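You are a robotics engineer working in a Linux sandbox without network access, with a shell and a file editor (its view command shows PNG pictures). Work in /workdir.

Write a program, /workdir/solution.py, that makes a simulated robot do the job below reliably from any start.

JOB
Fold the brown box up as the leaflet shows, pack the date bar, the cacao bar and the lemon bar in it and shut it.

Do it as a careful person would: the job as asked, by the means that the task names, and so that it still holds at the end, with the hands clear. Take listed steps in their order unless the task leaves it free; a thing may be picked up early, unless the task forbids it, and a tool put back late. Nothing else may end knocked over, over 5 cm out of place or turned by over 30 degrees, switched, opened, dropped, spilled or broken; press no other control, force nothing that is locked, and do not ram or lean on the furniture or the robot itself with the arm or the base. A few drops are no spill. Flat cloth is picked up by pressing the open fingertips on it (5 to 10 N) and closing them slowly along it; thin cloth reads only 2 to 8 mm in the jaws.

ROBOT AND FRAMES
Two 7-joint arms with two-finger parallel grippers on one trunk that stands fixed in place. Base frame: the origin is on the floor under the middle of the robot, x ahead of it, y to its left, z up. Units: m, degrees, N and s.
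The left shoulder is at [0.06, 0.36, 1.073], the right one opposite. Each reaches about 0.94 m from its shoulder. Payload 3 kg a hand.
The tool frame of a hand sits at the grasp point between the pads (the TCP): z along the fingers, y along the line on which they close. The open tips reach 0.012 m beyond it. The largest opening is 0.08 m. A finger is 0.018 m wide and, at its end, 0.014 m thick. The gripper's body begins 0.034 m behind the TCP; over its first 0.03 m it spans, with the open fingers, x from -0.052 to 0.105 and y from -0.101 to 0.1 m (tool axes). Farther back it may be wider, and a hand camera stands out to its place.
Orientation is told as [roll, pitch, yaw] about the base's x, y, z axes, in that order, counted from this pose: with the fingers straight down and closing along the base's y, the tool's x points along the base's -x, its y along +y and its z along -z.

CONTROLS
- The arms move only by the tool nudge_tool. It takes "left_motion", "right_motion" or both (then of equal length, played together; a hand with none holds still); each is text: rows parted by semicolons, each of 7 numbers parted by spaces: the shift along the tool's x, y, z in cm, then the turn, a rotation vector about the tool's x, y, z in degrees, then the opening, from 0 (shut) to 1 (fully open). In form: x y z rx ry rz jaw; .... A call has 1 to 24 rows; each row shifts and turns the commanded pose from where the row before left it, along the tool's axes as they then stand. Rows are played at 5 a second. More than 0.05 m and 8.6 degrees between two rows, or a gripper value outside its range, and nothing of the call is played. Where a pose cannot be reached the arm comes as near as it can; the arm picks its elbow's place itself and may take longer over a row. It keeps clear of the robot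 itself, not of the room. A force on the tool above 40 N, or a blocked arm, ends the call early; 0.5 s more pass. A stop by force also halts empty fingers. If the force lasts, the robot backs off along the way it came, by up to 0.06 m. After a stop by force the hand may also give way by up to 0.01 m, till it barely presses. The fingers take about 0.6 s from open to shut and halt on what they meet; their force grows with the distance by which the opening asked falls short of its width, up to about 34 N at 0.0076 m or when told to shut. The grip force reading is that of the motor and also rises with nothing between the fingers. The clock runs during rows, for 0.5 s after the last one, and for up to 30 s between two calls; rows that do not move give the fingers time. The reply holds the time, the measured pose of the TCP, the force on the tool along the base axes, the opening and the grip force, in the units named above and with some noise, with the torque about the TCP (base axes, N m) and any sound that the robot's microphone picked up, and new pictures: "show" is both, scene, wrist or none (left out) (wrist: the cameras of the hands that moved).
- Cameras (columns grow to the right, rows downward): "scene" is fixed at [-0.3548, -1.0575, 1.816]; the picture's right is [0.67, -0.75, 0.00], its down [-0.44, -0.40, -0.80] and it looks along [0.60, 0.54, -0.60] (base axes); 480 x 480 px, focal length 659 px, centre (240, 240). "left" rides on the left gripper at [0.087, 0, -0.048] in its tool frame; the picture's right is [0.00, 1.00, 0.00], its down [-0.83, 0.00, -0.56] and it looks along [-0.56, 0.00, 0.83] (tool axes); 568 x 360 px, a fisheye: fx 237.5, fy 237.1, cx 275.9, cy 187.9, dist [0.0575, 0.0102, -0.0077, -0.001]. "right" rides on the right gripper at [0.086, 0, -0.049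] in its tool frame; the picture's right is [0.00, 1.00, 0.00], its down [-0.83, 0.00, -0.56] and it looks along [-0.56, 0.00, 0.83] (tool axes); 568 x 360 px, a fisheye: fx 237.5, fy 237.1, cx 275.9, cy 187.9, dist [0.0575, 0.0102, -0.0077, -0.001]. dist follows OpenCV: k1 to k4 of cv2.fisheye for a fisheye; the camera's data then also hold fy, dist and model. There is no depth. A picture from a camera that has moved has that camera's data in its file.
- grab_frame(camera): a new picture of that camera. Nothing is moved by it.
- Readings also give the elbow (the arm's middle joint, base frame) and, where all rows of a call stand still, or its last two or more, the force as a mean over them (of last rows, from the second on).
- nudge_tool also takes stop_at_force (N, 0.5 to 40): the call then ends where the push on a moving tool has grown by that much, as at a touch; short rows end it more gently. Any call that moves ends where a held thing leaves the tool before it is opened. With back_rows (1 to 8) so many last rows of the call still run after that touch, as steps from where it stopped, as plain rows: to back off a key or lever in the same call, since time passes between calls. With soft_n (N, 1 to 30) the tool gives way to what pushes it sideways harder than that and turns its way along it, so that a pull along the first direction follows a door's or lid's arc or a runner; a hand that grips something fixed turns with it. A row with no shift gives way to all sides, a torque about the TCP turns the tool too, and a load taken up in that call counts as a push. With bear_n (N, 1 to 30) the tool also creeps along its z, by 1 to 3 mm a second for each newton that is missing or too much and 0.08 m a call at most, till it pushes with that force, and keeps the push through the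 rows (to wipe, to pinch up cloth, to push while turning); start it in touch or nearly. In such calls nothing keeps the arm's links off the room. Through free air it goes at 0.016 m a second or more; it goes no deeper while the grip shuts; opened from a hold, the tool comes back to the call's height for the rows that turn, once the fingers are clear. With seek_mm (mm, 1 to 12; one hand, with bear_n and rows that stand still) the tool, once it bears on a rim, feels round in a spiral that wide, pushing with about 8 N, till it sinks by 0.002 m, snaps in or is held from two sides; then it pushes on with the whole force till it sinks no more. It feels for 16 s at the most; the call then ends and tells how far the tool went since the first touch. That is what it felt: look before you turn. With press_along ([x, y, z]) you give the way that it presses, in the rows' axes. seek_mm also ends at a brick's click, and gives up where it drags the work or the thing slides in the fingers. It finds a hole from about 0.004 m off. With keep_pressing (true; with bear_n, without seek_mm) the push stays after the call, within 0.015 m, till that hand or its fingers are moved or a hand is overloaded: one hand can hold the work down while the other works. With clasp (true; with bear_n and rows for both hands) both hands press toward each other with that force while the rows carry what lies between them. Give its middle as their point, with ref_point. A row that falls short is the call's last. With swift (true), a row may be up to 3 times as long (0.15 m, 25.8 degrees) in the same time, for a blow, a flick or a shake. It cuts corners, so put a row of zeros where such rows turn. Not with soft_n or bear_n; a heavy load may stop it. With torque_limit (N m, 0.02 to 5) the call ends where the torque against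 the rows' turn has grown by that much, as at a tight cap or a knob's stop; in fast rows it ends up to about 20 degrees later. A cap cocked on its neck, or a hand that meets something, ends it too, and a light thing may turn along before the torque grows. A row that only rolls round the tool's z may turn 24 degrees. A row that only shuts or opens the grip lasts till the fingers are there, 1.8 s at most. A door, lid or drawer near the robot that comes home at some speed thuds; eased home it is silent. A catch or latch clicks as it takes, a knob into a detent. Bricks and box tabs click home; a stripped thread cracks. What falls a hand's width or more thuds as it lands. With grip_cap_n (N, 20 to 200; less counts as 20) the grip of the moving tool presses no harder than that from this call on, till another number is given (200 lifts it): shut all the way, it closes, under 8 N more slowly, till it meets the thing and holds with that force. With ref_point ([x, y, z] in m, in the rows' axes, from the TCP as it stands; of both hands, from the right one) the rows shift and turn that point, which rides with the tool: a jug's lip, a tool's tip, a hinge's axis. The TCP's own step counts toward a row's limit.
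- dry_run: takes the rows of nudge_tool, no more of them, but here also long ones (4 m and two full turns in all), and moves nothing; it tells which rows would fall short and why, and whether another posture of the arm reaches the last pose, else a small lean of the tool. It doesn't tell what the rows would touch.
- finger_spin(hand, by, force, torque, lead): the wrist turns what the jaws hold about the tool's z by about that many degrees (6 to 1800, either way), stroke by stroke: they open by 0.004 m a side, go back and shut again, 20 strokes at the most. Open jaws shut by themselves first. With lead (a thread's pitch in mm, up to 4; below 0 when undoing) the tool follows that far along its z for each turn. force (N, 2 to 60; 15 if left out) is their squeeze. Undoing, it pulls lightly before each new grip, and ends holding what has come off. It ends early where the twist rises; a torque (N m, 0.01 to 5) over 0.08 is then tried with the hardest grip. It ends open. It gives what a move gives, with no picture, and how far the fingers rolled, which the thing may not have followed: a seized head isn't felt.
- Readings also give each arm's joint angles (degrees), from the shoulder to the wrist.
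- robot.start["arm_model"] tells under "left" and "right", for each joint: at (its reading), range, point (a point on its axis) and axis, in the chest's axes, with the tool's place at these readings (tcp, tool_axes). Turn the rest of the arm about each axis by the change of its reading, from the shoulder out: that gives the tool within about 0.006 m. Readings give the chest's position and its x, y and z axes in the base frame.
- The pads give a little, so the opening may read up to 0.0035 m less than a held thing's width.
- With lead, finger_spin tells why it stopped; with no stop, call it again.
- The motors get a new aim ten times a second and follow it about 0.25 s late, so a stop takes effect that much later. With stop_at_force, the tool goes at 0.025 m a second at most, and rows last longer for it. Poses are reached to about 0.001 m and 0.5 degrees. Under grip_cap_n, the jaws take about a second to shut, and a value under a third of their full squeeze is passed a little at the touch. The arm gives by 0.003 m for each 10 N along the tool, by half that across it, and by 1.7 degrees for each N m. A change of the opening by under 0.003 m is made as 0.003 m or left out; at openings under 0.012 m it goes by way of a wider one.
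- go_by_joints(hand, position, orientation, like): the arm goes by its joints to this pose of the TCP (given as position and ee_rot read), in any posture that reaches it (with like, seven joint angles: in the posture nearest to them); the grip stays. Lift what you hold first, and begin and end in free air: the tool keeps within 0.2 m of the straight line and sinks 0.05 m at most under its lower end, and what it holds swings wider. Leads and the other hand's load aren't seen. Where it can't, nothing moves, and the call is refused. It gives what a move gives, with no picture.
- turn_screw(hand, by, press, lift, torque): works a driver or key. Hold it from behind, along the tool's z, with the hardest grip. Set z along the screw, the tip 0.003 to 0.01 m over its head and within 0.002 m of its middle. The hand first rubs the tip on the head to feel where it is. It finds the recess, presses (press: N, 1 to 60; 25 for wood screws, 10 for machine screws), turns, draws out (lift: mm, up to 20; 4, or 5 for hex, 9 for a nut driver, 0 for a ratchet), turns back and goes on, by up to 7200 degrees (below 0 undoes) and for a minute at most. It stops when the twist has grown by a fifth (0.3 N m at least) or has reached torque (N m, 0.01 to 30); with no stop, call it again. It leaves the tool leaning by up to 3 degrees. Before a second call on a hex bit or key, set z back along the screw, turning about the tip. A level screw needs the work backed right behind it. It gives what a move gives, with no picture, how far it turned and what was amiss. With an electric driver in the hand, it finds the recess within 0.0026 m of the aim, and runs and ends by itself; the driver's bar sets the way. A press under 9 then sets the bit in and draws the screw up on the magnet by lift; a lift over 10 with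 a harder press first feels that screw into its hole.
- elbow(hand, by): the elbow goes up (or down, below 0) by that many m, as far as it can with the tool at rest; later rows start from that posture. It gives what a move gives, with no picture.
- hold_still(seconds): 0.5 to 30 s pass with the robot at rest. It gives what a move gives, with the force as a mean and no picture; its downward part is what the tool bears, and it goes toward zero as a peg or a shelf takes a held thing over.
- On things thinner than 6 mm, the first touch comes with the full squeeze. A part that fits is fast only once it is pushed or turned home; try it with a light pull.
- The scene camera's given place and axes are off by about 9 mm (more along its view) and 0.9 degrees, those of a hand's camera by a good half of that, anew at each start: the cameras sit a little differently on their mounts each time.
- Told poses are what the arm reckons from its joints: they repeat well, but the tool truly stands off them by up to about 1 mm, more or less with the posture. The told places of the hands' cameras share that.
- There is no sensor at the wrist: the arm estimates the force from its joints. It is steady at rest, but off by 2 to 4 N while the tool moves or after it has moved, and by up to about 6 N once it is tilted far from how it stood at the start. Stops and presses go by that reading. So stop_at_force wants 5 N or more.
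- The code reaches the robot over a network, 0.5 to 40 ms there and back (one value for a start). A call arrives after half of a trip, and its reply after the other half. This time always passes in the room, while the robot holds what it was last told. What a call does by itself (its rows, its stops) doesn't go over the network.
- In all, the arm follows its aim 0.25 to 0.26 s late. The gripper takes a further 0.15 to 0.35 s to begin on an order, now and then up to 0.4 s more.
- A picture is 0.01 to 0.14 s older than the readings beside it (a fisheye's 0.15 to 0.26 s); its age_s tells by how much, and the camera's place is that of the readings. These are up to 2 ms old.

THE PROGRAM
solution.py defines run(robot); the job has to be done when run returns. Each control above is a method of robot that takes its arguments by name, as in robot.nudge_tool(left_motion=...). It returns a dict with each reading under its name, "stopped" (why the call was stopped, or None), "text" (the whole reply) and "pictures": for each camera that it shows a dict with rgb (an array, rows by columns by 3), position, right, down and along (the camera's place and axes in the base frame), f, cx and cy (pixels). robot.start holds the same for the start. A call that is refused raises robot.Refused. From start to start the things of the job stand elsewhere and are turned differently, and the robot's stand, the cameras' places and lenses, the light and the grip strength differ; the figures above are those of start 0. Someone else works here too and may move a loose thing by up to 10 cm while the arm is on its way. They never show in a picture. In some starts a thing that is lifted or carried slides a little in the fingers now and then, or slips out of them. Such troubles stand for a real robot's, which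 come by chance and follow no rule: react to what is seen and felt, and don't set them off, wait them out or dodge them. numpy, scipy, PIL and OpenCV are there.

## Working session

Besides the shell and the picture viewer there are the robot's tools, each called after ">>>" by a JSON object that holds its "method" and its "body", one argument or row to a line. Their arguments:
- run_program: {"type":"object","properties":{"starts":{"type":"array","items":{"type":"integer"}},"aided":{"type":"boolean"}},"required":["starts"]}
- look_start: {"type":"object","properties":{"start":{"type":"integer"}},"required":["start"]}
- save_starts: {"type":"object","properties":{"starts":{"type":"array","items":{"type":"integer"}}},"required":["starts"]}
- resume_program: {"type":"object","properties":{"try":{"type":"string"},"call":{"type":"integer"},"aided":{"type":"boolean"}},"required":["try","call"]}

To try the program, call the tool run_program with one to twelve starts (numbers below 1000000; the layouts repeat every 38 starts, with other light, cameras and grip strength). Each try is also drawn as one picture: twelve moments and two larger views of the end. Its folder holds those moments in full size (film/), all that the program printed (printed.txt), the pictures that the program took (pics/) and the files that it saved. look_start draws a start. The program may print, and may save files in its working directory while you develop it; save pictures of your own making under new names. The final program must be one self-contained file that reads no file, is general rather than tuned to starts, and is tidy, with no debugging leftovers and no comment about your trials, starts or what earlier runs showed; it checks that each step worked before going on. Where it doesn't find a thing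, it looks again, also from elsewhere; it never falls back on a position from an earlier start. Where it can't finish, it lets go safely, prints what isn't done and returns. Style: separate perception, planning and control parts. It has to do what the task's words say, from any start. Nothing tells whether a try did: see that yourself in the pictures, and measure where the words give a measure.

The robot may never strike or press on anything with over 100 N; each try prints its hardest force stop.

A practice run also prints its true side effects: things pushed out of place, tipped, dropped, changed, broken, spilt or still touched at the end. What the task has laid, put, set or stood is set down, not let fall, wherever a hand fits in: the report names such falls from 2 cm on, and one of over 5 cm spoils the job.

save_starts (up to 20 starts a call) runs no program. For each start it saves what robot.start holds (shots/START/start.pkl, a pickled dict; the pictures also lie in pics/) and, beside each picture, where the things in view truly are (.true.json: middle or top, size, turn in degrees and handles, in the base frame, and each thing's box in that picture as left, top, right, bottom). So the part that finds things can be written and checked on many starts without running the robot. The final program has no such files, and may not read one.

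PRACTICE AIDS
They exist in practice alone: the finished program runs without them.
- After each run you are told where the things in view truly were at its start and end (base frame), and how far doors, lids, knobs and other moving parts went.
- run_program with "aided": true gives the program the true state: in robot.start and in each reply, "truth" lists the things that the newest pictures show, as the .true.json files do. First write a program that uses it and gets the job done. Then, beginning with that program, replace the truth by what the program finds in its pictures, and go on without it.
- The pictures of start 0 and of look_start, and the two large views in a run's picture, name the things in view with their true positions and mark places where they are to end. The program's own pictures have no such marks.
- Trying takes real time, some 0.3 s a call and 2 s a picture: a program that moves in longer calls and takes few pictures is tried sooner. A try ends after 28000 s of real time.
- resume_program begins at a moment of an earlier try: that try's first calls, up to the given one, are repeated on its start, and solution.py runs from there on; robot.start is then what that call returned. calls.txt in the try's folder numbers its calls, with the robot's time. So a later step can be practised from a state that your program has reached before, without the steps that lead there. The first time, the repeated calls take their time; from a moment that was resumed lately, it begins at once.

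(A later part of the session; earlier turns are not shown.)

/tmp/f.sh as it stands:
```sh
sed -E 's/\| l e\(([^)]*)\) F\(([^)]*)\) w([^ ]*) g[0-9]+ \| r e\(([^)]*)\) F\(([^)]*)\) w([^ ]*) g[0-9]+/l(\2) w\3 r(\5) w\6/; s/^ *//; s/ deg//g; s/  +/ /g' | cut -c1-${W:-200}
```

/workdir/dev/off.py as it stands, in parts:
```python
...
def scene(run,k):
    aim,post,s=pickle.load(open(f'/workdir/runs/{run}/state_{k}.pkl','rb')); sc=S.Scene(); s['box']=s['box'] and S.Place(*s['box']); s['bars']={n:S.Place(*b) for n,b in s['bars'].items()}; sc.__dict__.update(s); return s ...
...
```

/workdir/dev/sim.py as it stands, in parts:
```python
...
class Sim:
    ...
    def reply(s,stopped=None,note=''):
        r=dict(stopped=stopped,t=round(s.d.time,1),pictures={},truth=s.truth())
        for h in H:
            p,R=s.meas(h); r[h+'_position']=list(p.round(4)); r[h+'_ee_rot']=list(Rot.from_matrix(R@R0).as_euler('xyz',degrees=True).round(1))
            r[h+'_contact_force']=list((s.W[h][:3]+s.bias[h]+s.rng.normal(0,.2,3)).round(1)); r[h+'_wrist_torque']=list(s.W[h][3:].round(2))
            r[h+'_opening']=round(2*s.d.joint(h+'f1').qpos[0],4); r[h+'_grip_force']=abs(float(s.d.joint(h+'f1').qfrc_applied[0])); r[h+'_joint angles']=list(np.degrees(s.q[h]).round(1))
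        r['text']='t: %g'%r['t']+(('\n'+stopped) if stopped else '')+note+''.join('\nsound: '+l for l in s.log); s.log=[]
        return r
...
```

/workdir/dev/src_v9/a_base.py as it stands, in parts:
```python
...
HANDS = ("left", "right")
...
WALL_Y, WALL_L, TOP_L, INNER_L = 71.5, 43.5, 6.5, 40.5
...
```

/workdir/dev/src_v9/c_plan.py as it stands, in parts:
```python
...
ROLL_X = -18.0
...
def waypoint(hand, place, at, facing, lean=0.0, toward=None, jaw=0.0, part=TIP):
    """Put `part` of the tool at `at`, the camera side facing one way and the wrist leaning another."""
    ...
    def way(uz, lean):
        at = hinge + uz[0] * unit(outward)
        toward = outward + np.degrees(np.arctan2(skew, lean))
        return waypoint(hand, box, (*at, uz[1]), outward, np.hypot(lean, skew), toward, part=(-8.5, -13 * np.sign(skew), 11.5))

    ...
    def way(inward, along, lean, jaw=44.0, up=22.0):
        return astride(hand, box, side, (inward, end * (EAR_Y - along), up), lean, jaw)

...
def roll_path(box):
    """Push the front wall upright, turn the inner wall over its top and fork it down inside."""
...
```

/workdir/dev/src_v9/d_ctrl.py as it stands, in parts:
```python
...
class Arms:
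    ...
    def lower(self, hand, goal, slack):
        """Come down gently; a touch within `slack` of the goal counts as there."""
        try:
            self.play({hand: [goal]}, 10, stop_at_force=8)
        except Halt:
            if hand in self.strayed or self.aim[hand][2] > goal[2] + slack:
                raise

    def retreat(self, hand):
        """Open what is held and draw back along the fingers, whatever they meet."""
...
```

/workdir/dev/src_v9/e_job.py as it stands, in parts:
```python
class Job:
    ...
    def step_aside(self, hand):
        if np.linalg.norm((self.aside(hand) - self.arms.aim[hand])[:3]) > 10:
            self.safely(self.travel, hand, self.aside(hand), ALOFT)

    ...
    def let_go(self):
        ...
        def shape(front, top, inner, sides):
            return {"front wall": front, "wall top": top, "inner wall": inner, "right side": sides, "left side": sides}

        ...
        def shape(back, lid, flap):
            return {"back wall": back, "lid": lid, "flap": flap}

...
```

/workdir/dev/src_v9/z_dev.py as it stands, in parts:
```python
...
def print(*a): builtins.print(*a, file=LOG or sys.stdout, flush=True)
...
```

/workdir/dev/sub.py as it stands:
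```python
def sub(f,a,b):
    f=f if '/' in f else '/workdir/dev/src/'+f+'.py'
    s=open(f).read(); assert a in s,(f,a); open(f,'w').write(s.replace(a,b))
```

```bash
cd /workdir; for s in 46 51 71 72; do echo "#### $s"; sed -n '/^== 5/,$p' runs/031_start$s/log.txt | grep -v "^      \." | W=170 bash /tmp/f.sh | head -34; done
```

```text
#### 46
== 5 rolling the front wall over the ears t 291.7
gripped t 299.3 l(-1.4 1.2 0.3) w0.0 r(0.7 -0.8 2.5) w2.7
carried t 302.6 l(-0.5 0.3 0.0) w0.0 r(-1.1 -1.6 3.2) w2.7
LOOK t 310 (630.0, -189.3, -195.2) err(1.0 0.7 -0.2)
gripped t 318.3 l(-0.3 0.2 1.0) w0.0 r(2.4 0.0 1.6) w2.7
upright t 319.8 l(-0.6 -0.5 0.7) w0.0 r(-0.3 0.6 9.1) w2.7
lifted t 326.5 l(1.8 3.1 0.9) w30.9 r(-0.5 -0.9 7.9) w2.7
over t 330.0 l(1.8 9.0 9.4) w30.6 r(0.1 -2.4 8.0) w2.7
freed t 332.8 l(1.5 4.3 7.3) w31.3 r(-0.1 0.8 -0.5) w29.6
gripped t 338.2 l(0.7 1.7 10.3) w31.6 r(3.7 -0.6 0.8) w3.1
upright t 339.9 l(-0.2 1.8 8.0) w31.6 r(4.3 -0.8 0.5) w2.7
over t 340.6 l(-1.6 0.4 9.7) w32.0 r(4.9 -1.1 0.9) w2.7
freed t 342.7 l(-0.7 0.1 8.5) w31.6 r(-0.4 -0.7 -0.2) w29.6
gripped t 349.1 l(-1.7 1.5 8.5) w31.6 r(2.5 -0.4 3.6) w2.7
> right hand out of reach, approached as far as the arm can: row 1 (row 1: the arm would meet the other arm; short by 0.002 m and 3.0rees)
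> HALT a pose is out of reach
LOOK t 373 (631.2, -203.6, -195.9) err(0.2 -0.6 0.1) wt=53/48/46 iw=2/-2/1
gripped t 380.6 l(0.1 -0.2 0.7) w44.2 r(-1.0 -0.3 5.1) w2.7
carried t 381.5 l(0.7 -0.1 0.6) w44.2 r(0.3 0.0 1.2) w2.7
LOOK t 388 (629.6, -189.3, -195.3) err(-0.4 -0.3 -0.3) wt=53/48/46
gripped t 396.2 l(-1.3 0.6 0.3) w44.2 r(1.1 0.8 0.7) w2.7
upright t 397.7 l(-0.4 -0.2 -0.4) w44.2 r(-0.6 3.4 6.7) w2.7
lifted t 404.3 l(2.1 1.1 0.1) w30.9 r(-0.6 1.1 6.9) w2.7
over t 406.4 l(-3.1 9.5 21.3) w30.6 r(1.5 -0.5 5.2) w2.7
freed t 408.9 l(-2.1 7.9 20.4) w30.6 r(0.8 0.2 1.0) w29.6
gripped t 414.4 l(-1.9 6.1 20.7) w30.3 r(1.5 -0.5 1.4) w2.7
upright t 416.1 l(-2.0 6.6 20.5) w30.3 r(4.9 -2.0 -0.2) w2.7
over t 416.8 l(-1.6 3.3 21.8) w29.9 r(4.8 -1.3 -0.1) w2.7
freed t 419.1 l(-0.5 3.3 21.1) w29.9 r(1.1 0.0 0.2) w29.6
gripped t 424.6 l(-1.8 3.7 21.6) w29.9 r(3.7 1.3 -1.1) w2.7
upright t 425.5 l(-2.0 4.8 21.5) w29.9 r(0.3 -0.8 4.0) w2.7
freed t 428.2 l(-1.5 3.8 20.8) w29.9 r(1.0 0.1 0.6) w29.6
> stopped in row 7 (left hand): the force on the tool passed its limit at 46 N (the readings are from after the stop); the commanded pose is now the measured one
> HALT stopped in row 7 (left hand): the force on the tool passed its limit at 46 N (the readings are from after the stop); the commanded pose is now the measured one
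#### 51
== 5 rolling the front wall over the ears t 294.4
gripped t 301.7 l(1.1 -1.2 -1.2) w0.0 r(-1.8 0.3 1.6) w2.5
carried t 305.0 l(-0.1 -0.9 -0.8) w0.0 r(-3.3 -1.3 3.1) w2.5
LOOK t 313 (630.4, -224.7, 164.9) err(-0.6 -0.7 -0.1)
gripped t 320.5 l(-0.8 0.2 -0.6) w0.0 r(-1.8 -0.6 0.4) w2.5
upright t 322.0 l(-0.7 0.1 -0.9) w0.0 r(-2.5 0.4 8.5) w2.5
lifted t 328.6 l(3.0 2.3 0.9) w31.0 r(-2.5 -0.3 7.3) w2.5
over t 331.9 l(1.3 8.6 7.0) w31.0 r(-2.9 -3.9 6.9) w2.5
freed t 334.8 l(1.4 4.3 5.7) w31.3 r(-3.6 0.3 -0.6) w29.5
gripped t 340.5 l(-0.5 1.8 9.0) w31.7 r(4.1 -2.1 -0.2) w2.9
upright t 342.2 l(-0.2 1.6 6.3) w31.3 r(3.2 -0.5 -0.3) w2.5
over t 342.9 l(-1.4 -0.4 7.8) w31.7 r(2.4 -0.9 0.0) w2.5
freed t 345.0 l(-0.8 -1.0 7.2) w31.7 r(-1.2 0.1 -1.2) w29.5
gripped t 351.4 l(-2.8 1.9 8.3) w31.3 r(-0.2 0.1 1.4) w2.5
> right hand out of reach, approached as far as the arm can: row 2 (row 2: the arm would meet the other arm; short by 0.002 m and 3.0rees)
> HALT a pose is out of reach
LOOK t 375 (632.3, -237.1, 164.3) err(0.3 -1.1 0.3)
gripped t 383.2 l(0.9 -1.3 -2.0) w43.2 r(-1.1 0.1 1.5) w2.5
carried t 384.1 l(1.0 -1.3 -1.9) w43.2 r(1.3 -0.8 1.8) w2.5
LOOK t 391 (629.3, -225.4, 164.7) err(0.3 -0.4 -0.3)
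gripped t 399.0 l(-0.5 -0.8 -1.9) w43.2 r(-0.6 0.3 0.6) w2.5
upright t 400.5 l(-0.2 -0.4 -1.5) w43.2 r(-0.2 1.3 7.8) w2.5
lifted t 407.1 l(2.6 1.6 -0.1) w31.0 r(-0.6 0.6 6.8) w2.5
over t 409.2 l(-6.7 10.0 22.6) w30.6 r(-0.2 0.3 5.4) w2.5
freed t 412.5 l(-4.6 7.6 22.5) w30.6 r(-1.4 -0.8 -0.5) w29.5
gripped t 417.7 l(-2.9 6.0 21.3) w30.2 r(1.1 0.1 -0.3) w2.9
upright t 419.6 l(-3.2 6.3 21.6) w30.2 r(3.4 -1.0 -1.0) w2.5
over t 420.4 l(-2.9 3.6 21.0) w30.2 r(3.4 -1.0 -0.9) w2.5
freed t 422.5 l(-2.9 3.0 20.4) w30.2 r(-1.0 -0.2 -1.3) w29.5
gripped t 428.1 l(-2.0 3.2 19.8) w30.2 r(1.4 -0.7 1.3) w2.5
upright t 429.0 l(-1.7 3.7 19.9) w30.2 r(-0.8 0.8 4.3) w2.5
freed t 431.1 l(-1.6 3.8 20.1) w30.2 r(-1.1 0.8 0.4) w29.5
> stopped in row 5 (left hand): the force on the tool passed its limit at 40 N (the readings are from after the stop); the commanded pose is now the measured one
> HALT stopped in row 5 (left hand): the force on the tool passed its limit at 40 N (the readings are from after the stop); the commanded pose is now the measured one
#### 71
== 5 rolling the front wall over the ears t 280.3
gripped t 287.6 l(0.5 -0.2 -1.2) w0.0 r(2.4 0.9 1.1) w2.5
carried t 290.9 l(-0.7 -0.2 -0.4) w0.0 r(0.9 -1.3 1.4) w2.5
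LOOK t 298 (631.6, -225.8, 164.7) err(0.6 -0.8 -0.3)
gripped t 305.5 l(0.1 -0.6 -1.4) w0.0 r(2.3 -0.7 1.6) w2.5
upright t 307.0 l(-0.4 -1.3 -2.6) w0.0 r(-0.8 1.5 7.8) w2.5
lifted t 313.3 l(-0.8 0.4 -0.2) w31.0 r(-1.2 -1.8 5.0) w2.5
over t 316.8 l(1.3 8.3 6.1) w30.7 r(-0.3 -3.3 6.9) w2.7
freed t 320.0 l(-0.1 3.6 5.6) w31.2 r(1.7 -0.4 -3.1) w29.5
gripped t 325.4 l(-0.7 0.6 8.5) w31.5 r(4.6 1.1 -0.3) w3.0
upright t 327.1 l(-3.0 0.9 7.2) w31.5 r(5.5 -1.4 -0.7) w2.5
over t 327.9 l(-2.3 -2.9 7.7) w31.8 r(5.9 -1.0 -0.2) w2.5
freed t 330.0 l(-1.5 -3.2 6.1) w31.5 r(1.0 -1.7 -1.0) w29.5
gripped t 336.4 l(-2.5 0.6 7.3) w31.5 r(1.8 0.9 1.1) w2.7
> right hand out of reach, approached as far as the arm can: row 1 (row 1: the arm would meet the other arm; short by 0.002 m and 3.0rees)
> HALT a pose is out of reach
LOOK t 359 (632.7, -238.6, 164.3) err(-0.3 -1.6 0.3) wt=53/49/48
gripped t 366.4 l(-0.1 0.2 -1.6) w31.0 r(1.2 0.7 2.6) w2.5
carried t 367.4 l(-0.1 0.0 -1.8) w31.0 r(-1.0 -2.4 1.4) w2.5
LOOK t 375 (631.5, -224.4, 164.8) err(0.5 -1.4 -0.2) wt=53/49/48
gripped t 382.6 l(1.0 1.3 0.0) w31.0 r(0.9 -0.5 0.8) w2.5
upright t 384.2 l(0.0 -0.4 -1.7) w31.0 r(-0.2 0.9 6.2) w2.5
lifted t 390.7 l(0.1 0.8 -1.3) w31.0 r(-1.9 1.4 8.0) w2.5
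over t 392.8 l(-5.7 8.8 20.9) w30.2 r(-0.2 0.3 6.9) w2.5
freed t 395.3 l(-3.5 6.4 18.9) w30.2 r(1.0 -0.6 -2.0) w29.5
gripped t 400.7 l(-2.4 1.2 19.2) w29.7 r(4.1 -1.4 -1.1) w2.7
upright t 402.4 l(-2.1 4.4 19.9) w30.0 r(6.7 -1.6 -1.4) w2.5
over t 403.1 l(-2.5 3.0 22.6) w29.7 r(6.0 -2.0 -0.9) w2.5
freed t 407.2 l(-1.6 3.1 21.8) w29.7 r(0.6 0.0 -1.1) w29.5
gripped t 412.7 l(-2.0 2.7 21.1) w29.7 r(5.0 -0.5 -1.2) w2.5
upright t 413.7 l(-1.2 2.3 20.7) w30.0 r(1.0 2.1 5.4) w2.5
freed t 416.6 l(-0.3 1.8 19.7) w30.0 r(1.5 -1.5 -0.9) w29.5
> left hand out of reach, approached as far as the arm can: row 5 (row 5: the arm is stretched; short by 0.003 m and 2.0rees)
> stopped in row 5 (left hand): the force on the tool passed its limit at 40 N (the readings are from after the stop); the commanded pose is now the measured one
#### 72
== 5 rolling the front wall over the ears t 289.3
gripped t 296.9 l(0.5 0.3 -0.8) w0.0 r(2.3 1.3 3.6) w2.6
carried t 300.4 l(0.0 -0.1 -0.9) w0.0 r(1.1 -0.6 5.2) w2.6
LOOK t 307 (632.7, -226.1, -195.7) err(0.7 -0.1 0.3)
gripped t 314.8 l(-0.5 0.4 -1.6) w0.0 r(2.2 1.0 2.5) w2.6
upright t 316.3 l(-0.5 0.5 -1.6) w0.0 r(2.0 1.8 9.5) w2.6
lifted t 322.9 l(0.2 2.1 0.4) w30.8 r(1.3 0.5 9.2) w2.6
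over t 326.2 l(1.4 5.7 7.4) w30.8 r(-0.7 -4.4 7.5) w2.6
freed t 329.1 l(2.1 3.2 6.7) w31.2 r(1.2 1.1 -0.3) w29.7
gripped t 334.7 l(-0.5 1.7 9.1) w31.7 r(4.6 -1.5 -0.2) w2.9
upright t 336.6 l(-0.7 2.0 6.2) w31.5 r(4.8 -3.2 3.6) w2.6
over t 337.4 l(-3.3 -0.2 8.9) w31.9 r(4.5 -2.8 3.4) w2.6
freed t 339.5 l(-2.4 -0.1 8.2) w31.9 r(1.4 0.2 -0.9) w29.7
gripped t 345.9 l(-2.1 0.9 7.4) w31.5 r(2.5 -0.6 2.4) w2.6
> right hand out of reach, approached as far as the arm can: row 1 (row 1: the arm would meet the other arm; short by 0.002 m and 3.0rees)
> HALT a pose is out of reach
LOOK t 367 (635.5, -238.2, -196.5) err(0.5 -1.2 -0.5) wt=53/48/46
gripped t 374.6 l(-0.3 0.2 -0.8) w31.0 r(2.2 0.4 4.6) w2.6
carried t 375.5 l(-0.5 0.1 -0.9) w31.0 r(2.1 -0.4 3.3) w2.6
LOOK t 383 (631.2, -224.4, -195.0) err(0.2 -0.4 -0.0) wt=53/48/46 iw=2/-2/2
gripped t 391.1 l(-0.6 -0.7 -2.2) w31.0 r(1.9 -1.5 1.7) w2.6
upright t 392.6 l(-0.4 -1.2 -2.1) w31.0 r(3.5 2.2 7.1) w2.6
lifted t 399.2 l(0.3 0.7 -0.9) w30.8 r(2.5 -0.4 8.8) w2.6
over t 401.3 l(-0.6 4.9 10.7) w31.9 r(2.2 -2.0 6.5) w2.6
freed t 403.8 l(1.2 2.5 8.8) w31.9 r(1.8 -0.8 0.2) w29.7
gripped t 409.3 l(-0.5 2.0 10.1) w31.5 r(3.3 0.5 0.1) w3.3
upright t 411.0 l(-1.2 0.4 5.0) w31.2 r(5.3 -0.9 0.7) w2.6
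over t 411.7 l(-0.9 -1.3 5.1) w31.5 r(3.5 -0.1 2.8) w2.6
freed t 413.8 l(0.4 -2.0 4.0) w31.5 r(0.3 -1.2 -1.2) w29.7
gripped t 419.5 l(-2.5 0.8 8.2) w31.5 r(3.3 -0.1 2.4) w2.6
upright t 420.5 l(-1.6 -0.1 4.6) w31.0 r(-0.6 1.1 3.7) w2.6
freed t 423.5 l(-0.9 -0.6 4.1) w31.2 r(2.8 -0.1 -0.7) w29.7
down t 429.1 l(1.9 0.7 3.9) w31.7 r(1.4 -0.2 2.4) w29.7
pinched t 431.7 l(-1.2 -0.3 1.6) w22.0 r(2.1 -1.1 0.5) w29.7
```

```bash
cd /workdir; for s in 39 51 75 46 49 71 73 70 56 69 72 65; do echo "#### $s"; grep -B1 -E "^  > (stop|HALT)|^==" runs/031_start$s/log.txt | grep -E "^  > st|^==" | grep -B1 "  > st" | cut -c1-150; done
```

```text
#### 39
#### 51
== 5 rolling the front wall over the ears t 294.4
  > stopped in row 5 (left hand): the force on the tool passed its limit at 40 N (the readings are from after the stop); the commanded pose is now the
  > stopped in row 6 (left hand): the force on the tool passed its limit at 40 N (the readings are from after the stop); the commanded pose is now the
#### 75
#### 46
== 5 rolling the front wall over the ears t 291.7
  > stopped in row 7 (left hand): the force on the tool passed its limit at 46 N (the readings are from after the stop); the commanded pose is now the
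#### 49
== 5 rolling the front wall over the ears t 305.5
  > stopped in row 7 (left hand): the force on the tool passed its limit at 45 N (the readings are from after the stop); the commanded pose is now the
#### 71
== 5 rolling the front wall over the ears t 280.3
  > stopped in row 5 (left hand): the force on the tool passed its limit at 40 N (the readings are from after the stop); the commanded pose is now the
  > stopped in row 4 (left hand): the held thing left the tool; the commanded pose is now the measured one
#### 73
== 5 rolling the front wall over the ears t 292.3
  > stopped in row 5 (left hand): the force on the tool passed its limit at 40 N (the readings are from after the stop); the commanded pose is now the
#### 70
== 5 rolling the front wall over the ears t 292.4
  > stopped in row 6 (left hand): the force on the tool passed its limit at 41 N (the readings are from after the stop); the commanded pose is now the
#### 56
== 5 rolling the front wall over the ears t 298.3
  > stopped in row 6 (left hand): the force on the tool passed its limit at 40 N (the readings are from after the stop); the commanded pose is now the
#### 69
== 1 folding up the first side t 30.3
  > stopped in row 3 (right hand): the force on the tool passed its limit at 40 N (the readings are from after the stop); the commanded pose is now th
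#### 72
== 5 rolling the front wall over the ears t 289.3
  > stopped in row 11 (left hand): the force on the tool passed its limit at 43 N (the readings are from after the stop); the commanded pose is now th
#### 65
== 6 folding the lid's flap and wings t 368.4
  > stopped in row 5 (right hand): the force on the tool passed its limit at 40 N (the readings are from after the stop); the commanded pose is now th
```

```bash
cd /workdir; for s in 39 51 75 46 49 71 73 70 56 69 72 65; do echo "#### $s"; grep -E "^  > (left|right)|^==" runs/031_start$s/log.txt | grep -B1 "  > " | grep -v "^--" | sed 's/out of reach, approached as far as the arm can//' | cut -c1-130; done; cat > /tmp/j.py <<'E'
import sys,numpy as np
run,t0,t1=sys.argv[1],float(sys.argv[2]),float(sys.argv[3])
for l in open(f'/workdir/runs/{run}/joints.txt'):
    v=np.array(l.split(),float)
    if t0<=v[0]<=t1: print('%.1f'%v[0],'L',' '.join('%4.0f'%x for x in v[1:8]),'| R',' '.join('%4.0f'%x for x in v[8:15]),'|',' '.join('%3.0f'%x for x in v[15:]))
E
python3 /tmp/j.py 031_start46 316 352; python3 /tmp/j.py 031_start46 422 432; grep -n "^== 5" -A16 runs/031_start39/log.txt | grep -v "   \." | W=100 bash /tmp/f.sh
```

```text
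#### 39
== 5 rolling the front wall over the ears t 285.1
  > right hand : row 1 (row 1: the arm would meet the other arm; short by 0.002 m and 3.0 degrees)
== 6 folding the lid's flap and wings t 447.8
  > left hand : row 4 (row 4: the arm would meet the other arm; short by 0.02 m and 0.0 degrees)
#### 51
== 5 rolling the front wall over the ears t 294.4
  > right hand : row 2 (row 2: the arm would meet the other arm; short by 0.002 m and 3.0 degrees)
#### 75
#### 46
== 5 rolling the front wall over the ears t 291.7
  > right hand : row 1 (row 1: the arm would meet the other arm; short by 0.002 m and 3.0 degrees)
  > right hand : row 6 (row 6: joint 5, 6 at its end (1 is at the shoulder); short by 0.017 m and 0.0 degrees)
  > right hand : row 2 (row 2: joint 5, 6 at its end (1 is at the shoulder); short by 0.014 m and 1.0 degrees)
  > right hand : row 1 (row 1: joint 5, 6 at its end (1 is at the shoulder); short by 0.01 m and 0.0 degrees)
#### 49
== 5 rolling the front wall over the ears t 305.5
  > right hand : row 1 (row 1: the arm would meet the other arm; short by 0.002 m and 3.0 degrees)
  > right hand : row 6 (row 6: joint 5, 6 at its end (1 is at the shoulder); short by 0.019 m and 0.0 degrees)
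  > right hand : row 2 (row 2: joint 5, 6 at its end (1 is at the shoulder); short by 0.014 m and 1.0 degrees)
  > right hand : row 1 (row 1: joint 5, 6 at its end (1 is at the shoulder); short by 0.01 m and 0.0 degrees)
#### 71
== 5 rolling the front wall over the ears t 280.3
  > right hand : row 1 (row 1: the arm would meet the other arm; short by 0.002 m and 3.0 degrees)
  > left hand : row 5 (row 5: the arm is stretched; short by 0.003 m and 2.0 degrees)
  > left hand : row 5 (row 5: the arm is stretched; short by 0.003 m and 3.0 degrees)
  > left hand : row 2 (row 2: the arm is stretched; short by 0.018 m and 0.0 degrees)
#### 73
== 5 rolling the front wall over the ears t 292.3
  > right hand : row 1 (row 1: the arm would meet the other arm; short by 0.002 m and 3.0 degrees)
  > left hand : row 5 (row 5: the arm is stretched; short by 0.003 m and 4.0 degrees)
  > left hand : row 5 (row 5: the arm is stretched; short by 0.003 m and 4.0 degrees)
#### 70
== 1 folding up the first side t 31.0
  > left hand : row 4 (row 4: the arm would meet the other arm; short by 0.026 m and 0.0 degrees)
== 5 rolling the front wall over the ears t 292.4
  > right hand : row 1 (row 1: the arm would meet the other arm; short by 0.002 m and 3.0 degrees)
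  > right hand : row 6 (row 6: joint 5, 6 at its end (1 is at the shoulder); short by 0.019 m and 1.0 degrees)
  > right hand : row 2 (row 2: joint 5, 6 at its end (1 is at the shoulder); short by 0.014 m and 1.0 degrees)
  > right hand : row 1 (row 1: joint 5, 6 at its end (1 is at the shoulder); short by 0.01 m and 0.0 degrees)
#### 56
== 5 rolling the front wall over the ears t 298.3
  > right hand : row 2 (row 2: the arm would meet the other arm; short by 0.002 m and 3.0 degrees)
#### 69
== 5 rolling the front wall over the ears t 311.1
  > right hand : row 2 (row 2: the arm would meet the other arm; short by 0.002 m and 3.0 degrees)
#### 72
== 5 rolling the front wall over the ears t 289.3
  > right hand : row 1 (row 1: the arm would meet the other arm; short by 0.002 m and 3.0 degrees)
#### 65
318.3 L   66    0  -44  141    0   39   22 | R -108  -40  138  133  110   19 -140 |  -0   0   1   2   0   2
319.8 L   66    0  -44  141    0   39   22 | R -114  -38  135  131   76   36 -115 |  -1  -0   1  -0   1   9
322.1 L   44   52  -22   80   34   54   -6 | R -114  -38  135  131   76   36 -115 |  -0   2   0  -1  -1   8
323.2 L   42   56  -20   79   36   49   -8 | R -114  -38  135  131   76   36 -115 |   0   1   1  -1  -1   8
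326.5 L   37   56   -8   75   50   51  -15 | R -114  -38  135  131   76   36 -115 |   2   3   1  -0  -1   8
330.0 L    8   69   40   71  -10   41   16 | R -114  -38  135  131   76   36 -115 |   2   9   9   0  -2   8
332.8 L    8   69   40   71  -10   41   16 | R -108  -32  127  134   67   37 -108 |   2   4   7  -0   1  -0
335.1 L    8   69   40   71  -10   41   16 | R -146  -63  134   75   58   85  -96 |   2   1   7   0  -1   0
338.2 L    8   69   40   71  -10   41   16 | R -144  -64  134   80   60   80  -98 |   1   2  10   4  -1   1
339.9 L    8   69   40   71  -10   41   16 | R -130  -57  132  101   71   53 -109 |  -0   2   8   4  -1   0
340.6 L   11   67   36   70  -12   42   19 | R -130  -57  132  101   71   52 -109 |  -2   0  10   5  -1   1
342.7 L   11   67   36   70  -12   42   19 | R -127  -52  128  104   66   55 -107 |  -1   0   8  -0  -1  -0
345.0 L   11   67   36   70  -12   42   19 | R -101  -34  125  137   78   32 -115 |  -1   0   8   1  -1  -0
349.1 L   11   67   36   70  -12   42   19 | R  -83  -80  106  134  108   71 -116 |  -2   2   8   2  -0   4
349.9 L   11   67   36   70  -12   42   19 | R  -83  -80  106  134  108   71 -116 |  -2   2   9   2  -0   4
424.6 L   10   68   38   70  -15   44   20 | R   -4   28   17  142   -8    0  -56 |  -2   4  22   4   1  -1
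425.5 L   10   68   38   70  -15   44   20 | R  -13   30   25  138   -6    9  -59 |  -2   5  22   0  -1   4
428.2 L   10   68   38   70  -15   44   20 | R  -19   22   32  141   -3   15  -61 |  -2   4  21   1   0   1
52:== 5 rolling the front wall over the ears t 285.1
53-gripped t 292.6 l(-0.6 -0.4 -1.4) w0.0 r(-1.6 -0.5 2.7) w2.6
54-carried t 296.0 l(0.4 -1.2 -1.6) w0.0 r(-1.4 -0.1 0.7) w2.6
55- LOOK t 303 (630.9, -191.8, 164.3) err(-0.1 1.2 0.3)
57-gripped t 310.9 l(0.0 -1.2 -1.4) w0.0 r(-1.7 -0.6 1.2) w2.6
58-upright t 312.4 l(-0.1 -1.3 -2.4) w0.0 r(-3.8 0.0 8.1) w2.6
59-lifted t 319.0 l(-0.1 1.2 -0.5) w31.0 r(-3.4 -0.7 7.9) w2.6
60-over t 322.5 l(0.8 6.4 8.3) w30.7 r(-3.4 -4.0 8.1) w2.6
61-freed t 325.5 l(2.6 1.1 6.9) w31.0 r(-1.1 -0.1 -0.4) w29.4
62-gripped t 330.7 l(-0.1 -0.3 9.8) w31.4 r(1.1 -0.4 0.2) w2.6
63-upright t 332.5 l(-0.3 -0.7 6.9) w31.4 r(-1.2 -1.9 2.2) w2.6
64-over t 333.2 l(-2.8 0.0 6.5) w31.7 r(1.2 -0.5 2.1) w2.6
65-freed t 335.3 l(-2.1 -0.4 5.3) w31.4 r(0.4 -0.6 0.6) w29.4
66-gripped t 341.9 l(-3.0 0.0 5.2) w31.4 r(0.1 -0.7 1.1) w2.6
67- > right hand out of reach, approached as far as the arm can: row 1 (row 1: the arm would meet th
68- > HALT a pose is out of reach
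```

```bash
cd /workdir; grep "^==" runs/031_start46/log.txt | cut -c1-60; python3 /tmp/j.py 031_start46 60 318 | awk 'NR%1==0' | cut -d'|' -f1,2 | awk '{k=$11" "$12" "$13" "$14" "$15" "$16" "$17; if(k!=p) print $1, k; p=k}' | paste - - - | head -50
```

```text
== 0 finding the box and the bars t 0.0
== 1 folding up the first side t 30.8
== 2 folding up the second side t 94.8
== 3 turning in the ears t 135.2
== 4 raising the front wall t 258.5
== 5 rolling the front wall over the ears t 291.7
61.3 R 16 39 -1 113 2 27	63.0 R 14 38 -1 117 2 26	63.9 R 14 36 -1 118 2 26
66.3 R 11 37 -0 80 -3 86	67.2 R 11 37 -0 80 -2 85	71.3 R -12 40 23 101 -4 50
72.7 R -10 47 22 99 -6 46	79.0 R -10 48 21 99 -6 44	80.8 R -10 48 21 98 -6 44
84.3 R -11 47 22 99 -6 46	87.9 R -10 47 22 99 -6 46	88.8 R -11 47 22 99 -6 46
93.5 R 9 37 3 79 -4 86	94.8 R 9 37 3 80 -4 85	98.3 R -4 20 18 135 -14 26
99.3 R -4 21 17 135 -14 25	102.2 R 0 28 12 133 -16 20	105.1 R -22 29 26 136 -34 21
108.0 R -27 22 33 138 -28 26	111.7 R -3 23 34 108 -34 68	114.4 R -28 26 39 134 -21 27
115.7 R -21 34 29 131 -29 21	122.8 R -19 36 27 130 -31 19	128.2 R -21 34 29 131 -29 20
131.1 R -21 34 29 131 -29 21	134.3 R -9 26 41 108 -38 70	138.8 R -32 3 32 161 16 17
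139.7 R -33 9 31 161 5 11	147.8 R -24 18 20 159 -3 5	151.0 R -31 25 34 149 2 10
152.7 R -31 25 34 149 1 10	156.0 R -50 15 53 159 10 12	165.7 R -99 -34 121 111 9 60
166.6 R -99 -33 121 111 9 60	170.2 R -121 -17 131 147 82 28	171.1 R -122 -21 133 146 85 30
174.0 R -126 -29 139 143 96 33	182.6 R -126 -29 139 143 97 32	185.5 R -126 -29 139 143 96 33
187.8 R -123 -19 133 147 83 30	190.7 R -123 -19 133 147 84 30	195.7 R -116 -24 140 111 -6 60
196.6 R -116 -24 140 111 -6 59	200.2 R -137 -39 136 115 48 46	201.1 R -137 -42 136 114 52 45
207.8 R -137 -48 137 112 58 45	210.9 R -128 -40 136 125 67 44	213.1 R -128 -40 136 125 67 45
216.1 R -130 -41 133 117 61 51	227.2 R -100 -30 123 112 5 58	231.9 R -130 -36 130 121 53 62
232.8 R -131 -39 131 120 55 62	235.8 R -133 -44 136 118 59 59	249.8 R -130 -38 130 120 54 62
252.7 R -131 -38 130 120 54 62	257.6 R -103 -29 126 112 3 59	258.5 R -102 -29 126 112 3 59
262.3 R -131 -35 131 122 52 61	263.2 R -133 -37 133 121 54 60	266.2 R -135 -42 138 119 59 58
282.6 R -132 -37 132 121 54 61	290.8 R -106 -29 129 110 3 60	291.7 R -106 -29 129 111 2 60
295.2 R -134 -20 146 139 25 26	296.2 R -132 -22 146 138 29 26	299.3 R -138 -29 152 136 37 22
302.6 R -110 -41 135 127 56 35	305.3 R -104 -36 128 129 50 38	309.2 R -129 -53 115 85 47 96
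310.1 R -128 -53 114 86 48 95	313.9 R -103 -27 134 140 97 12	314.8 R -104 -30 135 139 101 14
```

```bash
cd /workdir; sed -n '/^== 1/,/^== 2/p' runs/031_start69/log.txt | W=130 bash /tmp/f.sh | head -16; sed -n '/^== 6/,/^== 7/p' runs/031_start65/log.txt | grep -v "   \." | W=130 bash /tmp/f.sh | head -24;  sed -n '/^== 1/,/^== 2/p' runs/031_start70/log.txt | grep -v "   \."| W=130 bash /tmp/f.sh | head -16
```

```text
== 1 folding up the first side t 30.3
pressed t 47.0 l(1.5 -0.1 0.4) w56.0 r(-2.4 -1.9 11.6) w79.8
dragged t 51.9 l(1.6 0.0 0.4) w56.0 r(6.2 -0.1 8.7) w80.0
LOOK t 56 (613.9, -227.8, 162.6) err(0.9 -1.8 -0.4)
. GOAL side (605.7, -244.3, 162.0) ; areas [0.] ; share 0.94
pressed t 60.4 l(0.3 -1.2 -0.9) w56.0 r(-4.9 -2.5 15.6) w80.0
> stopped in row 3 (right hand): the force on the tool passed its limit at 40 N (the readings are from after the stop); the comman
> HALT stopped in row 3 (right hand): the force on the tool passed its limit at 40 N (the readings are from after the stop); the c
LOOK t 74 (615.5, -230.5, 162.7) err(0.5 -1.5 -0.3)
. areas [0.] ; share 0.93
pressed t 78.8 l(-0.2 0.4 -0.2) w56.0 r(-1.8 -0.5 11.9) w80.0
dragged t 80.5 l(0.2 0.2 -1.2) w56.0 r(6.1 -0.9 7.5) w80.0
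LOOK t 84 (607.8, -242.5, 162.8) err(0.8 -1.5 -0.2)
. areas [0.] ; share 0.94
entered t 96.0 l(-0.2 1.1 -0.4) w0.0 r(-7.0 -1.7 20.4) w0.0
lifted t 97.7 l(-2.2 1.7 -4.5) w0.0 r(-0.4 -1.7 17.0) w0.0
== 6 folding the lid's flap and wings t 368.4
gripped t 376.0 l(2.1 -1.4 -0.3) w0.0 r(0.0 -0.4 -0.6) w2.7
carried t 378.7 l(0.7 -1.4 0.3) w0.0 r(0.3 0.6 -1.6) w2.7
LOOK t 386 (709.5, -201.4, -270.5) err(-0.5 -0.4 -0.5)
entered t 396.8 l(2.1 -0.9 0.7) w0.0 r(-5.7 0.2 18.5) w0.0
lifted t 398.5 l(0.2 -0.8 -3.0) w0.0 r(-2.7 1.6 16.5) w0.0
over t 399.8 l(-1.5 -1.3 2.6) w0.0 r(-0.6 1.0 16.9) w0.0
LOOK t 411 (711.5, -204.4, -271.6) err(-1.5 -0.4 -0.6)
entered t 421.6 l(2.2 -2.5 1.1) w0.0 r(-4.6 -0.7 22.4) w0.0
lifted t 423.3 l(1.9 0.4 -2.7) w0.0 r(-5.3 -2.3 22.5) w0.0
> stopped in row 5 (right hand): the force on the tool passed its limit at 40 N (the readings are from after the stop); the comman
> HALT stopped in row 5 (right hand): the force on the tool passed its limit at 40 N (the readings are from after the stop); the c
LOOK t 440 (715.7, -211.2, -266.6) err(-1.3 -1.2 -0.6) rw=45/54/52
gripped t 447.2 l(3.0 -0.2 -0.2) w0.0 r(0.4 1.0 -1.8) w2.7
carried t 448.3 l(1.5 -1.4 0.3) w0.0 r(-0.2 -0.1 -1.7) w2.7
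LOOK t 455 (710.4, -200.8, -270.2) err(-0.6 0.2 -0.2) rw=45/54/52
entered t 464.6 l(0.7 -1.1 1.5) w0.0 r(-5.5 -1.7 22.4) w0.0
lifted t 466.3 l(1.7 1.3 1.3) w0.0 r(-5.5 -1.8 22.6) w0.0
over t 468.4 l(0.8 6.9 13.3) w0.0 r(-3.2 -2.6 20.8) w0.0
LOOK t 479 (710.9, -199.6, -270.0) err(-0.1 0.4 -0.0)
entered t 492.0 l(-2.8 1.0 14.6) w0.0 r(-0.5 2.3 -0.2) w0.0
lifted t 493.7 l(1.8 3.4 17.2) w0.0 r(-0.6 -2.0 -2.1) w0.0
over t 495.8 l(2.6 3.0 17.4) w0.0 r(-3.0 -13.5 16.6) w0.0
LOOK t 506 (713.0, -202.7, -271.2) err(1.0 -0.7 -0.2)
== 1 folding up the first side t 31.0
pressed t 46.3 l(0.0 0.2 0.1) w56.0 r(-5.6 -0.1 13.7) w79.8
dragged t 50.2 l(-0.2 -0.9 -0.5) w56.0 r(5.2 -1.2 11.2) w79.9
LOOK t 54 (610.6, -242.5, -20.1) err(0.6 -0.5 -0.1)
entered t 66.2 l(-0.2 -1.0 0.5) w0.0 r(-7.5 1.0 21.5) w0.0
lifted t 67.9 l(-2.5 2.9 -2.6) w0.0 r(-5.8 -0.2 23.7) w0.0
over t 69.5 l(-7.0 4.0 2.7) w0.0 r(-0.8 -1.6 20.9) w0.0
> left hand out of reach, approached as far as the arm can: row 4 (row 4: the arm would meet the other arm; short by 0.026 m and 0
> HALT a pose is out of reach
LOOK t 88 (615.0, -242.8, -21.5) err(-0.0 0.2 -0.5)
== 2 folding up the second side t 87.8
```

```bash
cd /workdir; python3 /tmp/j.py 031_start69 57 63; echo; python3 /tmp/j.py 031_start65 419 427;  python3 /tmp/j.py 031_start65 462 470; echo;  python3 /tmp/j.py 031_start70 64 73; grep -n "" runs/031_start65/calls.txt | awk '$0 ~ / 42[3-5]\.[0-9]/' | cut -c1-300 | head
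```

```text
57.6 L   17    2    8  139   -0   40   26 | R   11   24   -0  126   -0   30   11 |   1  -1   0   0  -1  -1
58.9 L   17    2    8  139   -0   40   26 | R   11   33    0  124    0   23   10 |   0  -1  -1   2  -0  -1
60.4 L   17    2    8  139   -0   40   26 | R   11   35   -0  123    0   22   11 |   0  -1  -1  -5  -2  16
61.5 L   17    2    8  139   -0   40   26 | R   11   34   -0  123    0   22   10 |   0  -1  -1   1  -1  -0
63.0 L   17    2    8  139   -0   40   26 | R   11   34   -0  123    0   22   10 |   0  -1  -1   1  -1  -1

419.1 L   54   38  -11  114   82   28 -120 | R  -55   54   56  130  -65   32  -40 |   1  -2  -0   1   2  -1
421.6 L   53   45   -9  109   85   26 -122 | R  -54   55   54  130  -66   30  -39 |   2  -2   1  -5  -1  22
423.3 L   55   41  -10  111   79   26 -115 | R  -54   55   54  130  -66   31  -39 |   2   0  -3  -5  -2  22
424.6 L   57   41  -11  109   74   26 -108 | R  -54   55   54  130  -66   31  -39 |   2  -3   0  -0   0  -0
426.1 L   57   41  -11  109   74   26 -108 | R  -54   55   54  130  -66   31  -39 |   2  -2   2   0  -0   0
462.1 L   49   38   -5  115   80   24 -118 | R  -55   54   56  130  -64   32  -42 |   3  -1   1   0   1  -0
464.6 L   48   44   -3  110   83   23 -121 | R  -54   56   54  130  -66   32  -41 |   1  -1   2  -6  -2  22
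466.3 L   52   40   -5  111   78   24 -114 | R  -54   56   54  130  -66   32  -41 |   2   1   1  -6  -2  23
468.4 L   59   46   -9  103   65   23  -95 | R  -54   56   54  130  -66   32  -41 |   1   7  13  -3  -3  21

66.2 L   61   53  -12   98  -55    8   89 | R  -12   38   15  119   14   26 -106 |  -0  -1   0  -8   1  22
67.9 L   56   49   -8   98  -52   12   82 | R  -12   38   15  119   13   26 -106 |  -2   3  -3  -6  -0  24
69.5 L   49   54   -0   88  -45   18   69 | R  -12   38   15  119   13   25 -106 |  -7   4   3  -1  -2  21
70.8 L   53   45   -3   99  -48   16   75 | R  -12   38   15  119   13   25 -106 |   1  -1  -1  -0  -1  21
71.5 L   53   45   -3   99  -48   16   75 | R  -12   36   16  120   14   27 -106 |   0  -1  -1  -1   1  -0
72.9 L   49   33    3  104  -41   24   66 | R  -12   36   16  120   14   27 -106 |   0  -1  -1  -1   0  -0
216:216 423.3 s nudge_tool
217:217 424.6 s nudge_tool
```

```bash
cd /workdir; sed -n '/^== 5/,$p' runs/031_start72/log.txt | grep -v "^      \." | W=120 bash /tmp/f.sh | sed -n '33,62p' | grep -v "^gripped\|^freed\|^upright"; echo; sed -n '/^== 5/,/^== 6/p' runs/031_start39/log.txt | grep -v "^      \." | W=120 bash /tmp/f.sh | sed -n '16,62p' | grep -v "^gripped\|^freed\|^upright"; echo;  sed -n '/^== 5/,/^== 6/p' runs/031_start75/log.txt | grep -v "^      \." | W=120 bash /tmp/f.sh | grep -v "^gripped\|^freed\|^upright"
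```

```text
down t 429.1 l(1.9 0.7 3.9) w31.7 r(1.4 -0.2 2.4) w29.7
pinched t 431.7 l(-1.2 -0.3 1.6) w22.0 r(2.1 -1.1 0.5) w29.7
sunk t 433.8 l(-6.9 5.2 24.0) w22.0 r(1.8 0.2 0.9) w29.7
open t 436.3 l(0.6 -0.3 -1.0) w31.0 r(0.7 -0.6 1.4) w29.7
seat t 440.5 l(-0.3 0.6 0.2) w15.6 r(0.7 -1.0 2.1) w29.7
> stopped in row 11 (left hand): the force on the tool passed its limit at 43 N (the readings are from after the stop); 
> HALT stopped in row 11 (left hand): the force on the tool passed its limit at 43 N (the readings are from after the st
LOOK t 460 (630.1, -239.1, -194.6) err(0.1 -0.1 -0.6) lfe=92/90/78 fw=52/56/42 iw=2/5/46
carried t 468.9 l(0.1 -0.7 -1.4) w30.6 r(1.7 0.3 2.2) w2.6
LOOK t 476 (631.0, -223.9, -195.2) err(0.0 0.1 -0.2) lfe=92/90/78 wt=53/58/None iw=2/6/46
lifted t 492.2 l(0.2 -0.2 -0.5) w30.6 r(1.0 -1.2 9.2) w2.6
over t 494.4 l(-1.0 11.5 22.0) w30.4 r(0.9 -2.5 6.7) w2.6
over t 504.5 l(0.0 -1.2 0.5) w30.6 r(1.8 1.0 3.1) w2.6
down t 521.2 l(-0.3 -0.9 1.4) w30.6 r(2.4 -1.3 1.6) w29.7
pinched t 523.8 l(-0.8 -0.5 3.2) w23.3 r(2.4 -2.2 1.5) w29.7
sunk t 525.9 l(-2.4 5.0 24.7) w23.1 r(2.3 -2.1 1.6) w29.7
open t 528.4 l(-0.1 -0.6 -2.0) w30.1 r(0.7 0.4 0.4) w29.7
seat t 532.1 l(-5.2 5.4 24.5) w0.0 r(1.3 1.6 1.7) w29.7
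pinched t 538.7 l(-1.3 0.4 3.4) w24.2 r(2.4 1.9 1.6) w29.7
sunk t 540.8 l(-2.7 3.4 25.0) w24.2 r(2.1 1.3 0.8) w29.7

> HALT a pose is out of reach
LOOK t 364 (632.5, -204.8, 163.3) err(0.5 0.2 0.3) wt=53/49/46
carried t 373.3 l(-0.5 1.0 -3.7) w31.0 r(-1.3 -2.1 4.4) w2.6
LOOK t 380 (630.4, -191.0, 164.5) err(0.4 -0.0 0.5) wt=53/49/46
lifted t 396.6 l(1.2 2.0 -1.7) w31.0 r(-2.2 0.4 6.9) w2.6
over t 398.7 l(0.5 3.4 8.0) w31.7 r(-2.8 -1.2 6.8) w2.6
over t 409.4 l(-2.8 -0.5 3.4) w31.4 r(-0.5 -0.9 3.2) w2.6
down t 426.1 l(0.3 2.3 5.3) w31.7 r(-1.5 -0.2 -0.3) w29.4
pinched t 429.0 l(-0.4 -0.2 -3.6) w9.3 r(-1.7 -0.4 -0.2) w29.4
> heard: click, click
sunk t 431.1 l(-2.5 3.1 18.8) w9.3 r(-1.6 -0.3 -0.1) w29.4
open t 433.4 l(-0.1 0.4 -2.0) w30.4 r(-1.5 -0.1 -0.1) w29.4
seat t 437.1 l(-5.3 4.0 20.6) w0.0 r(-1.5 -0.3 0.0) w29.4
LOOK t 448 (630.4, -191.9, 164.7) err(-0.6 -0.9 -0.3)
== 6 folding the lid's flap and wings t 447.8

== 5 rolling the front wall over the ears t 298.8
carried t 309.4 l(0.2 1.3 1.1) w0.0 r(-1.2 -3.0 1.3) w2.5
LOOK t 317 (628.8, -190.7, -195.1) err(-1.2 -0.7 -0.1)
lifted t 332.9 l(0.6 2.6 0.7) w30.8 r(0.2 -0.2 6.7) w2.5
over t 335.0 l(1.0 7.4 8.6) w30.6 r(-1.8 -4.5 6.2) w2.8
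over t 345.9 l(-1.4 -0.9 11.1) w31.7 r(3.5 -3.2 -0.4) w2.5
down t 362.4 l(0.1 -0.6 2.7) w31.7 r(0.4 -0.6 -0.3) w29.7
pinched t 364.7 l(0.2 1.6 2.8) w14.5 r(0.5 -0.6 -0.3) w29.7
> heard: click, click
sunk t 366.8 l(-6.1 5.9 24.5) w9.2 r(0.5 -0.7 -0.2) w29.7
open t 369.1 l(0.2 0.6 0.3) w30.1 r(0.3 -0.7 0.1) w29.7
seat t 372.8 l(-6.3 5.8 24.8) w0.0 r(0.9 0.3 0.8) w29.7
LOOK t 383 (630.3, -192.8, -194.7) err(-0.7 -0.8 0.3)
== 6 folding the lid's flap and wings t 382.9
```

```bash
cd /workdir/dev; python3 - <<'E'
from sub import sub
sub('c_plan','''def roll_path(box):
    """Push the front wall upright, turn the inner wall over its top and fork it down inside."""''','''def roll_path(box, creased):
    """Push the front wall upright, turn the inner wall over its top and fork it down inside.

    A wall that is already creased at its top stands less high, so the fingers then pass lower.
    """''')
sub('c_plan','''    def way(uz, lean, across, opening=jaw):
        return waypoint("left", box, (ROLL_X, -WALL_Y - uz[0], uz[1]), 0, lean, -90, opening, (0, inward * across, 12))
''','''    def way(uz, lean, across, opening=jaw):
        height = min(uz[1], 0.3 * uz[1] + 38.5) if creased else uz[1]
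        return waypoint("left", box, (ROLL_X, -WALL_Y - uz[0], height), 0, lean, -90, opening, (0, inward * across, 12))
''')
sub('e_job','roll_path(box)','roll_path(box, self.scene.bends.get("wall top", 0) > 35)')
sub('e_job','shape(52, 53, 2, 68)','shape(52, 49, 2, 68)')
sub('d_ctrl','''    def settle(self, hand):''','''    def twisted(self, hand):
        """Whether the arm has drifted into a posture with its shoulder turned over."""
        return abs(self.reply[hand + "_joint angles"][2]) > 70

    def settle(self, hand):''')
sub('e_job','''    def let_go(self):
        arms = self.arms
        for hand in HANDS:
            strayed = hand in arms.strayed
            arms.retreat(hand)
            if strayed or hand in arms.strayed:
''','''    def let_go(self, hands=HANDS):
        """Raise the hands clear of everything, and bring an arm that has lost its way into a plain posture."""
        arms = self.arms
        for hand in hands:
            strayed = hand in arms.strayed
            arms.retreat(hand)
            if strayed or hand in arms.strayed or arms.twisted(hand):
''')
sub('e_job','''        scene = self.scene
        self.step_aside("left")
        guess, elsewhere''','''        scene = self.scene
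        self.let_go([hand for hand in HANDS if self.arms.twisted(hand)])
        self.step_aside("left")
        guess, elsewhere''')
E
cat loc.py | head -60; grep -n "def go_by_joints" -A14 sim.py; cd /workdir; for s in 39 75 56 69 65; do awk -v s=$s '{a=$4<0?-$4:$4; b=$11<0?-$11:$11; if(a>ma)ma=a; if(b>mb)mb=b; if(a>55)na++; if(b>55&&b<100)nb++} END{print s,"maxL",ma,na,"maxR",mb,nb}' runs/031_start$s/joints.txt; done
```

```text
import sys,time,os,re,base64; sys.path.insert(0,'/workdir/dev'); from sim import *
import types
def parts(*fs): return ''.join(open('/workdir/dev/src/%s.py'%f).read() for f in fs)
MAIN=('a_base','b_see','c_plan','d_ctrl','e_job')
def source(first=0,last=99,verb=1,state=None):
    s=parts(*MAIN,'z_dev').replace('FIRST, LAST = 0, 99','FIRST, LAST = %d, %d'%(first,last)).replace('VERB = 1','VERB = %d'%verb)
    if state: s=s.replace('STATE = None','STATE = %r'%base64.b64encode(open(state+'/state_%d.pkl'%first,'rb').read()))
    return s
def final(): return re.sub(r'; report\(self.*\)\n','\n',re.sub(r'.*#dbg\n','',parts(*MAIN)))
if __name__=='__main__':
    if sys.argv[1]=='final': open('/workdir/solution.py','w').write(final()); sys.exit()
    if sys.argv[1]=='build': open('/workdir/solution.py','w').write(source(*map(int,sys.argv[2:5]),*sys.argv[5:])); sys.exit()
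    start,first,last=map(int,sys.argv[1:4]); kw=eval('dict(%s)'%(sys.argv[4] if len(sys.argv)>4 else ''))
    sol=types.ModuleType('sol'); sys.modules['sol']=sol; exec(compile(source(first,last,kw.pop('verb',1)),'sol','exec'),sol.__dict__)
    if 'patch' in kw: exec(kw.pop('patch'),sol.__dict__)
    t=time.time()
    if first: s=pickle.load(open(f'/tmp/snap_{start}_{first}.pkl','rb')); s.P.update(kw); s.calls=0
    else: s=Sim(start,**{'edge':.527,**kw})
    try: sol.run(s)
    finally:
        print('sim t %.0f real %.0f'%(s.d.time,time.time()-t),{sol.short(k):round(float(v)) for k,v in s.angles().items()}); pickle.dump((s.P,s.hist),open('/tmp/last.pkl','wb'))
131:    def go_by_joints(s,hand,position,orientation,like=None):
132-        R=Rot.from_euler('xyz',orientation,degrees=True).as_matrix()@R0; q0=s.q[hand]; q,e,er=ik(hand,np.radians(like),np.array(position),R,it=200)
133-        if e>.002 or er>1: raise Refused('no posture')
134-        for t in np.linspace(0,1,30): s.q[hand]=q0+(q-q0)*t; s.cmd[hand]=s.tgt[hand]=fk(hand,s.q[hand])[:2]; s.stiff(hand); s.tick()
135-        for _ in range(6): s.tick()
136-        return s.reply()
137-    def shove(s,n,dx,dy,a=0):
138-        k=s.m.jnt_qposadr[s.m.body(n).jntadr[0]]; q=s.d.qpos; q[k:k+2]+=np.array([dx,dy])/1000
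139-        q[k+3:k+7]=(Rot.from_euler('z',a,degrees=True)*Rot.from_quat(q[k+3:k+7],scalar_first=True)).as_quat(scalar_first=True)
140-    def stiff(s,h):
141-        J=fk(h,s.q[h])[2]; K=np.diag([600,90,400,90,60,150,20.])+J.T@np.diag([1100]*3+[40,40,20.])@J
142-        s.K[h]=np.linalg.inv(J@np.linalg.inv(K)@J.T+np.diag([1e-4]*3+[2e-3]*3))
143-    def angles(s): return dict(zip(s.names,np.degrees(s.d.qpos[s.qa]).round(1)))
144-    def advance(s,T):
145-        m,d=s.m,s.d
39 maxL 45.4  maxR 152.5 27
75 maxL 54.8  maxR 90.5 190
56 maxL 53.5  maxR 153 55
69 maxL 52.4  maxR 153.4 19
65 maxL 53.1  maxR 96.7 141
```

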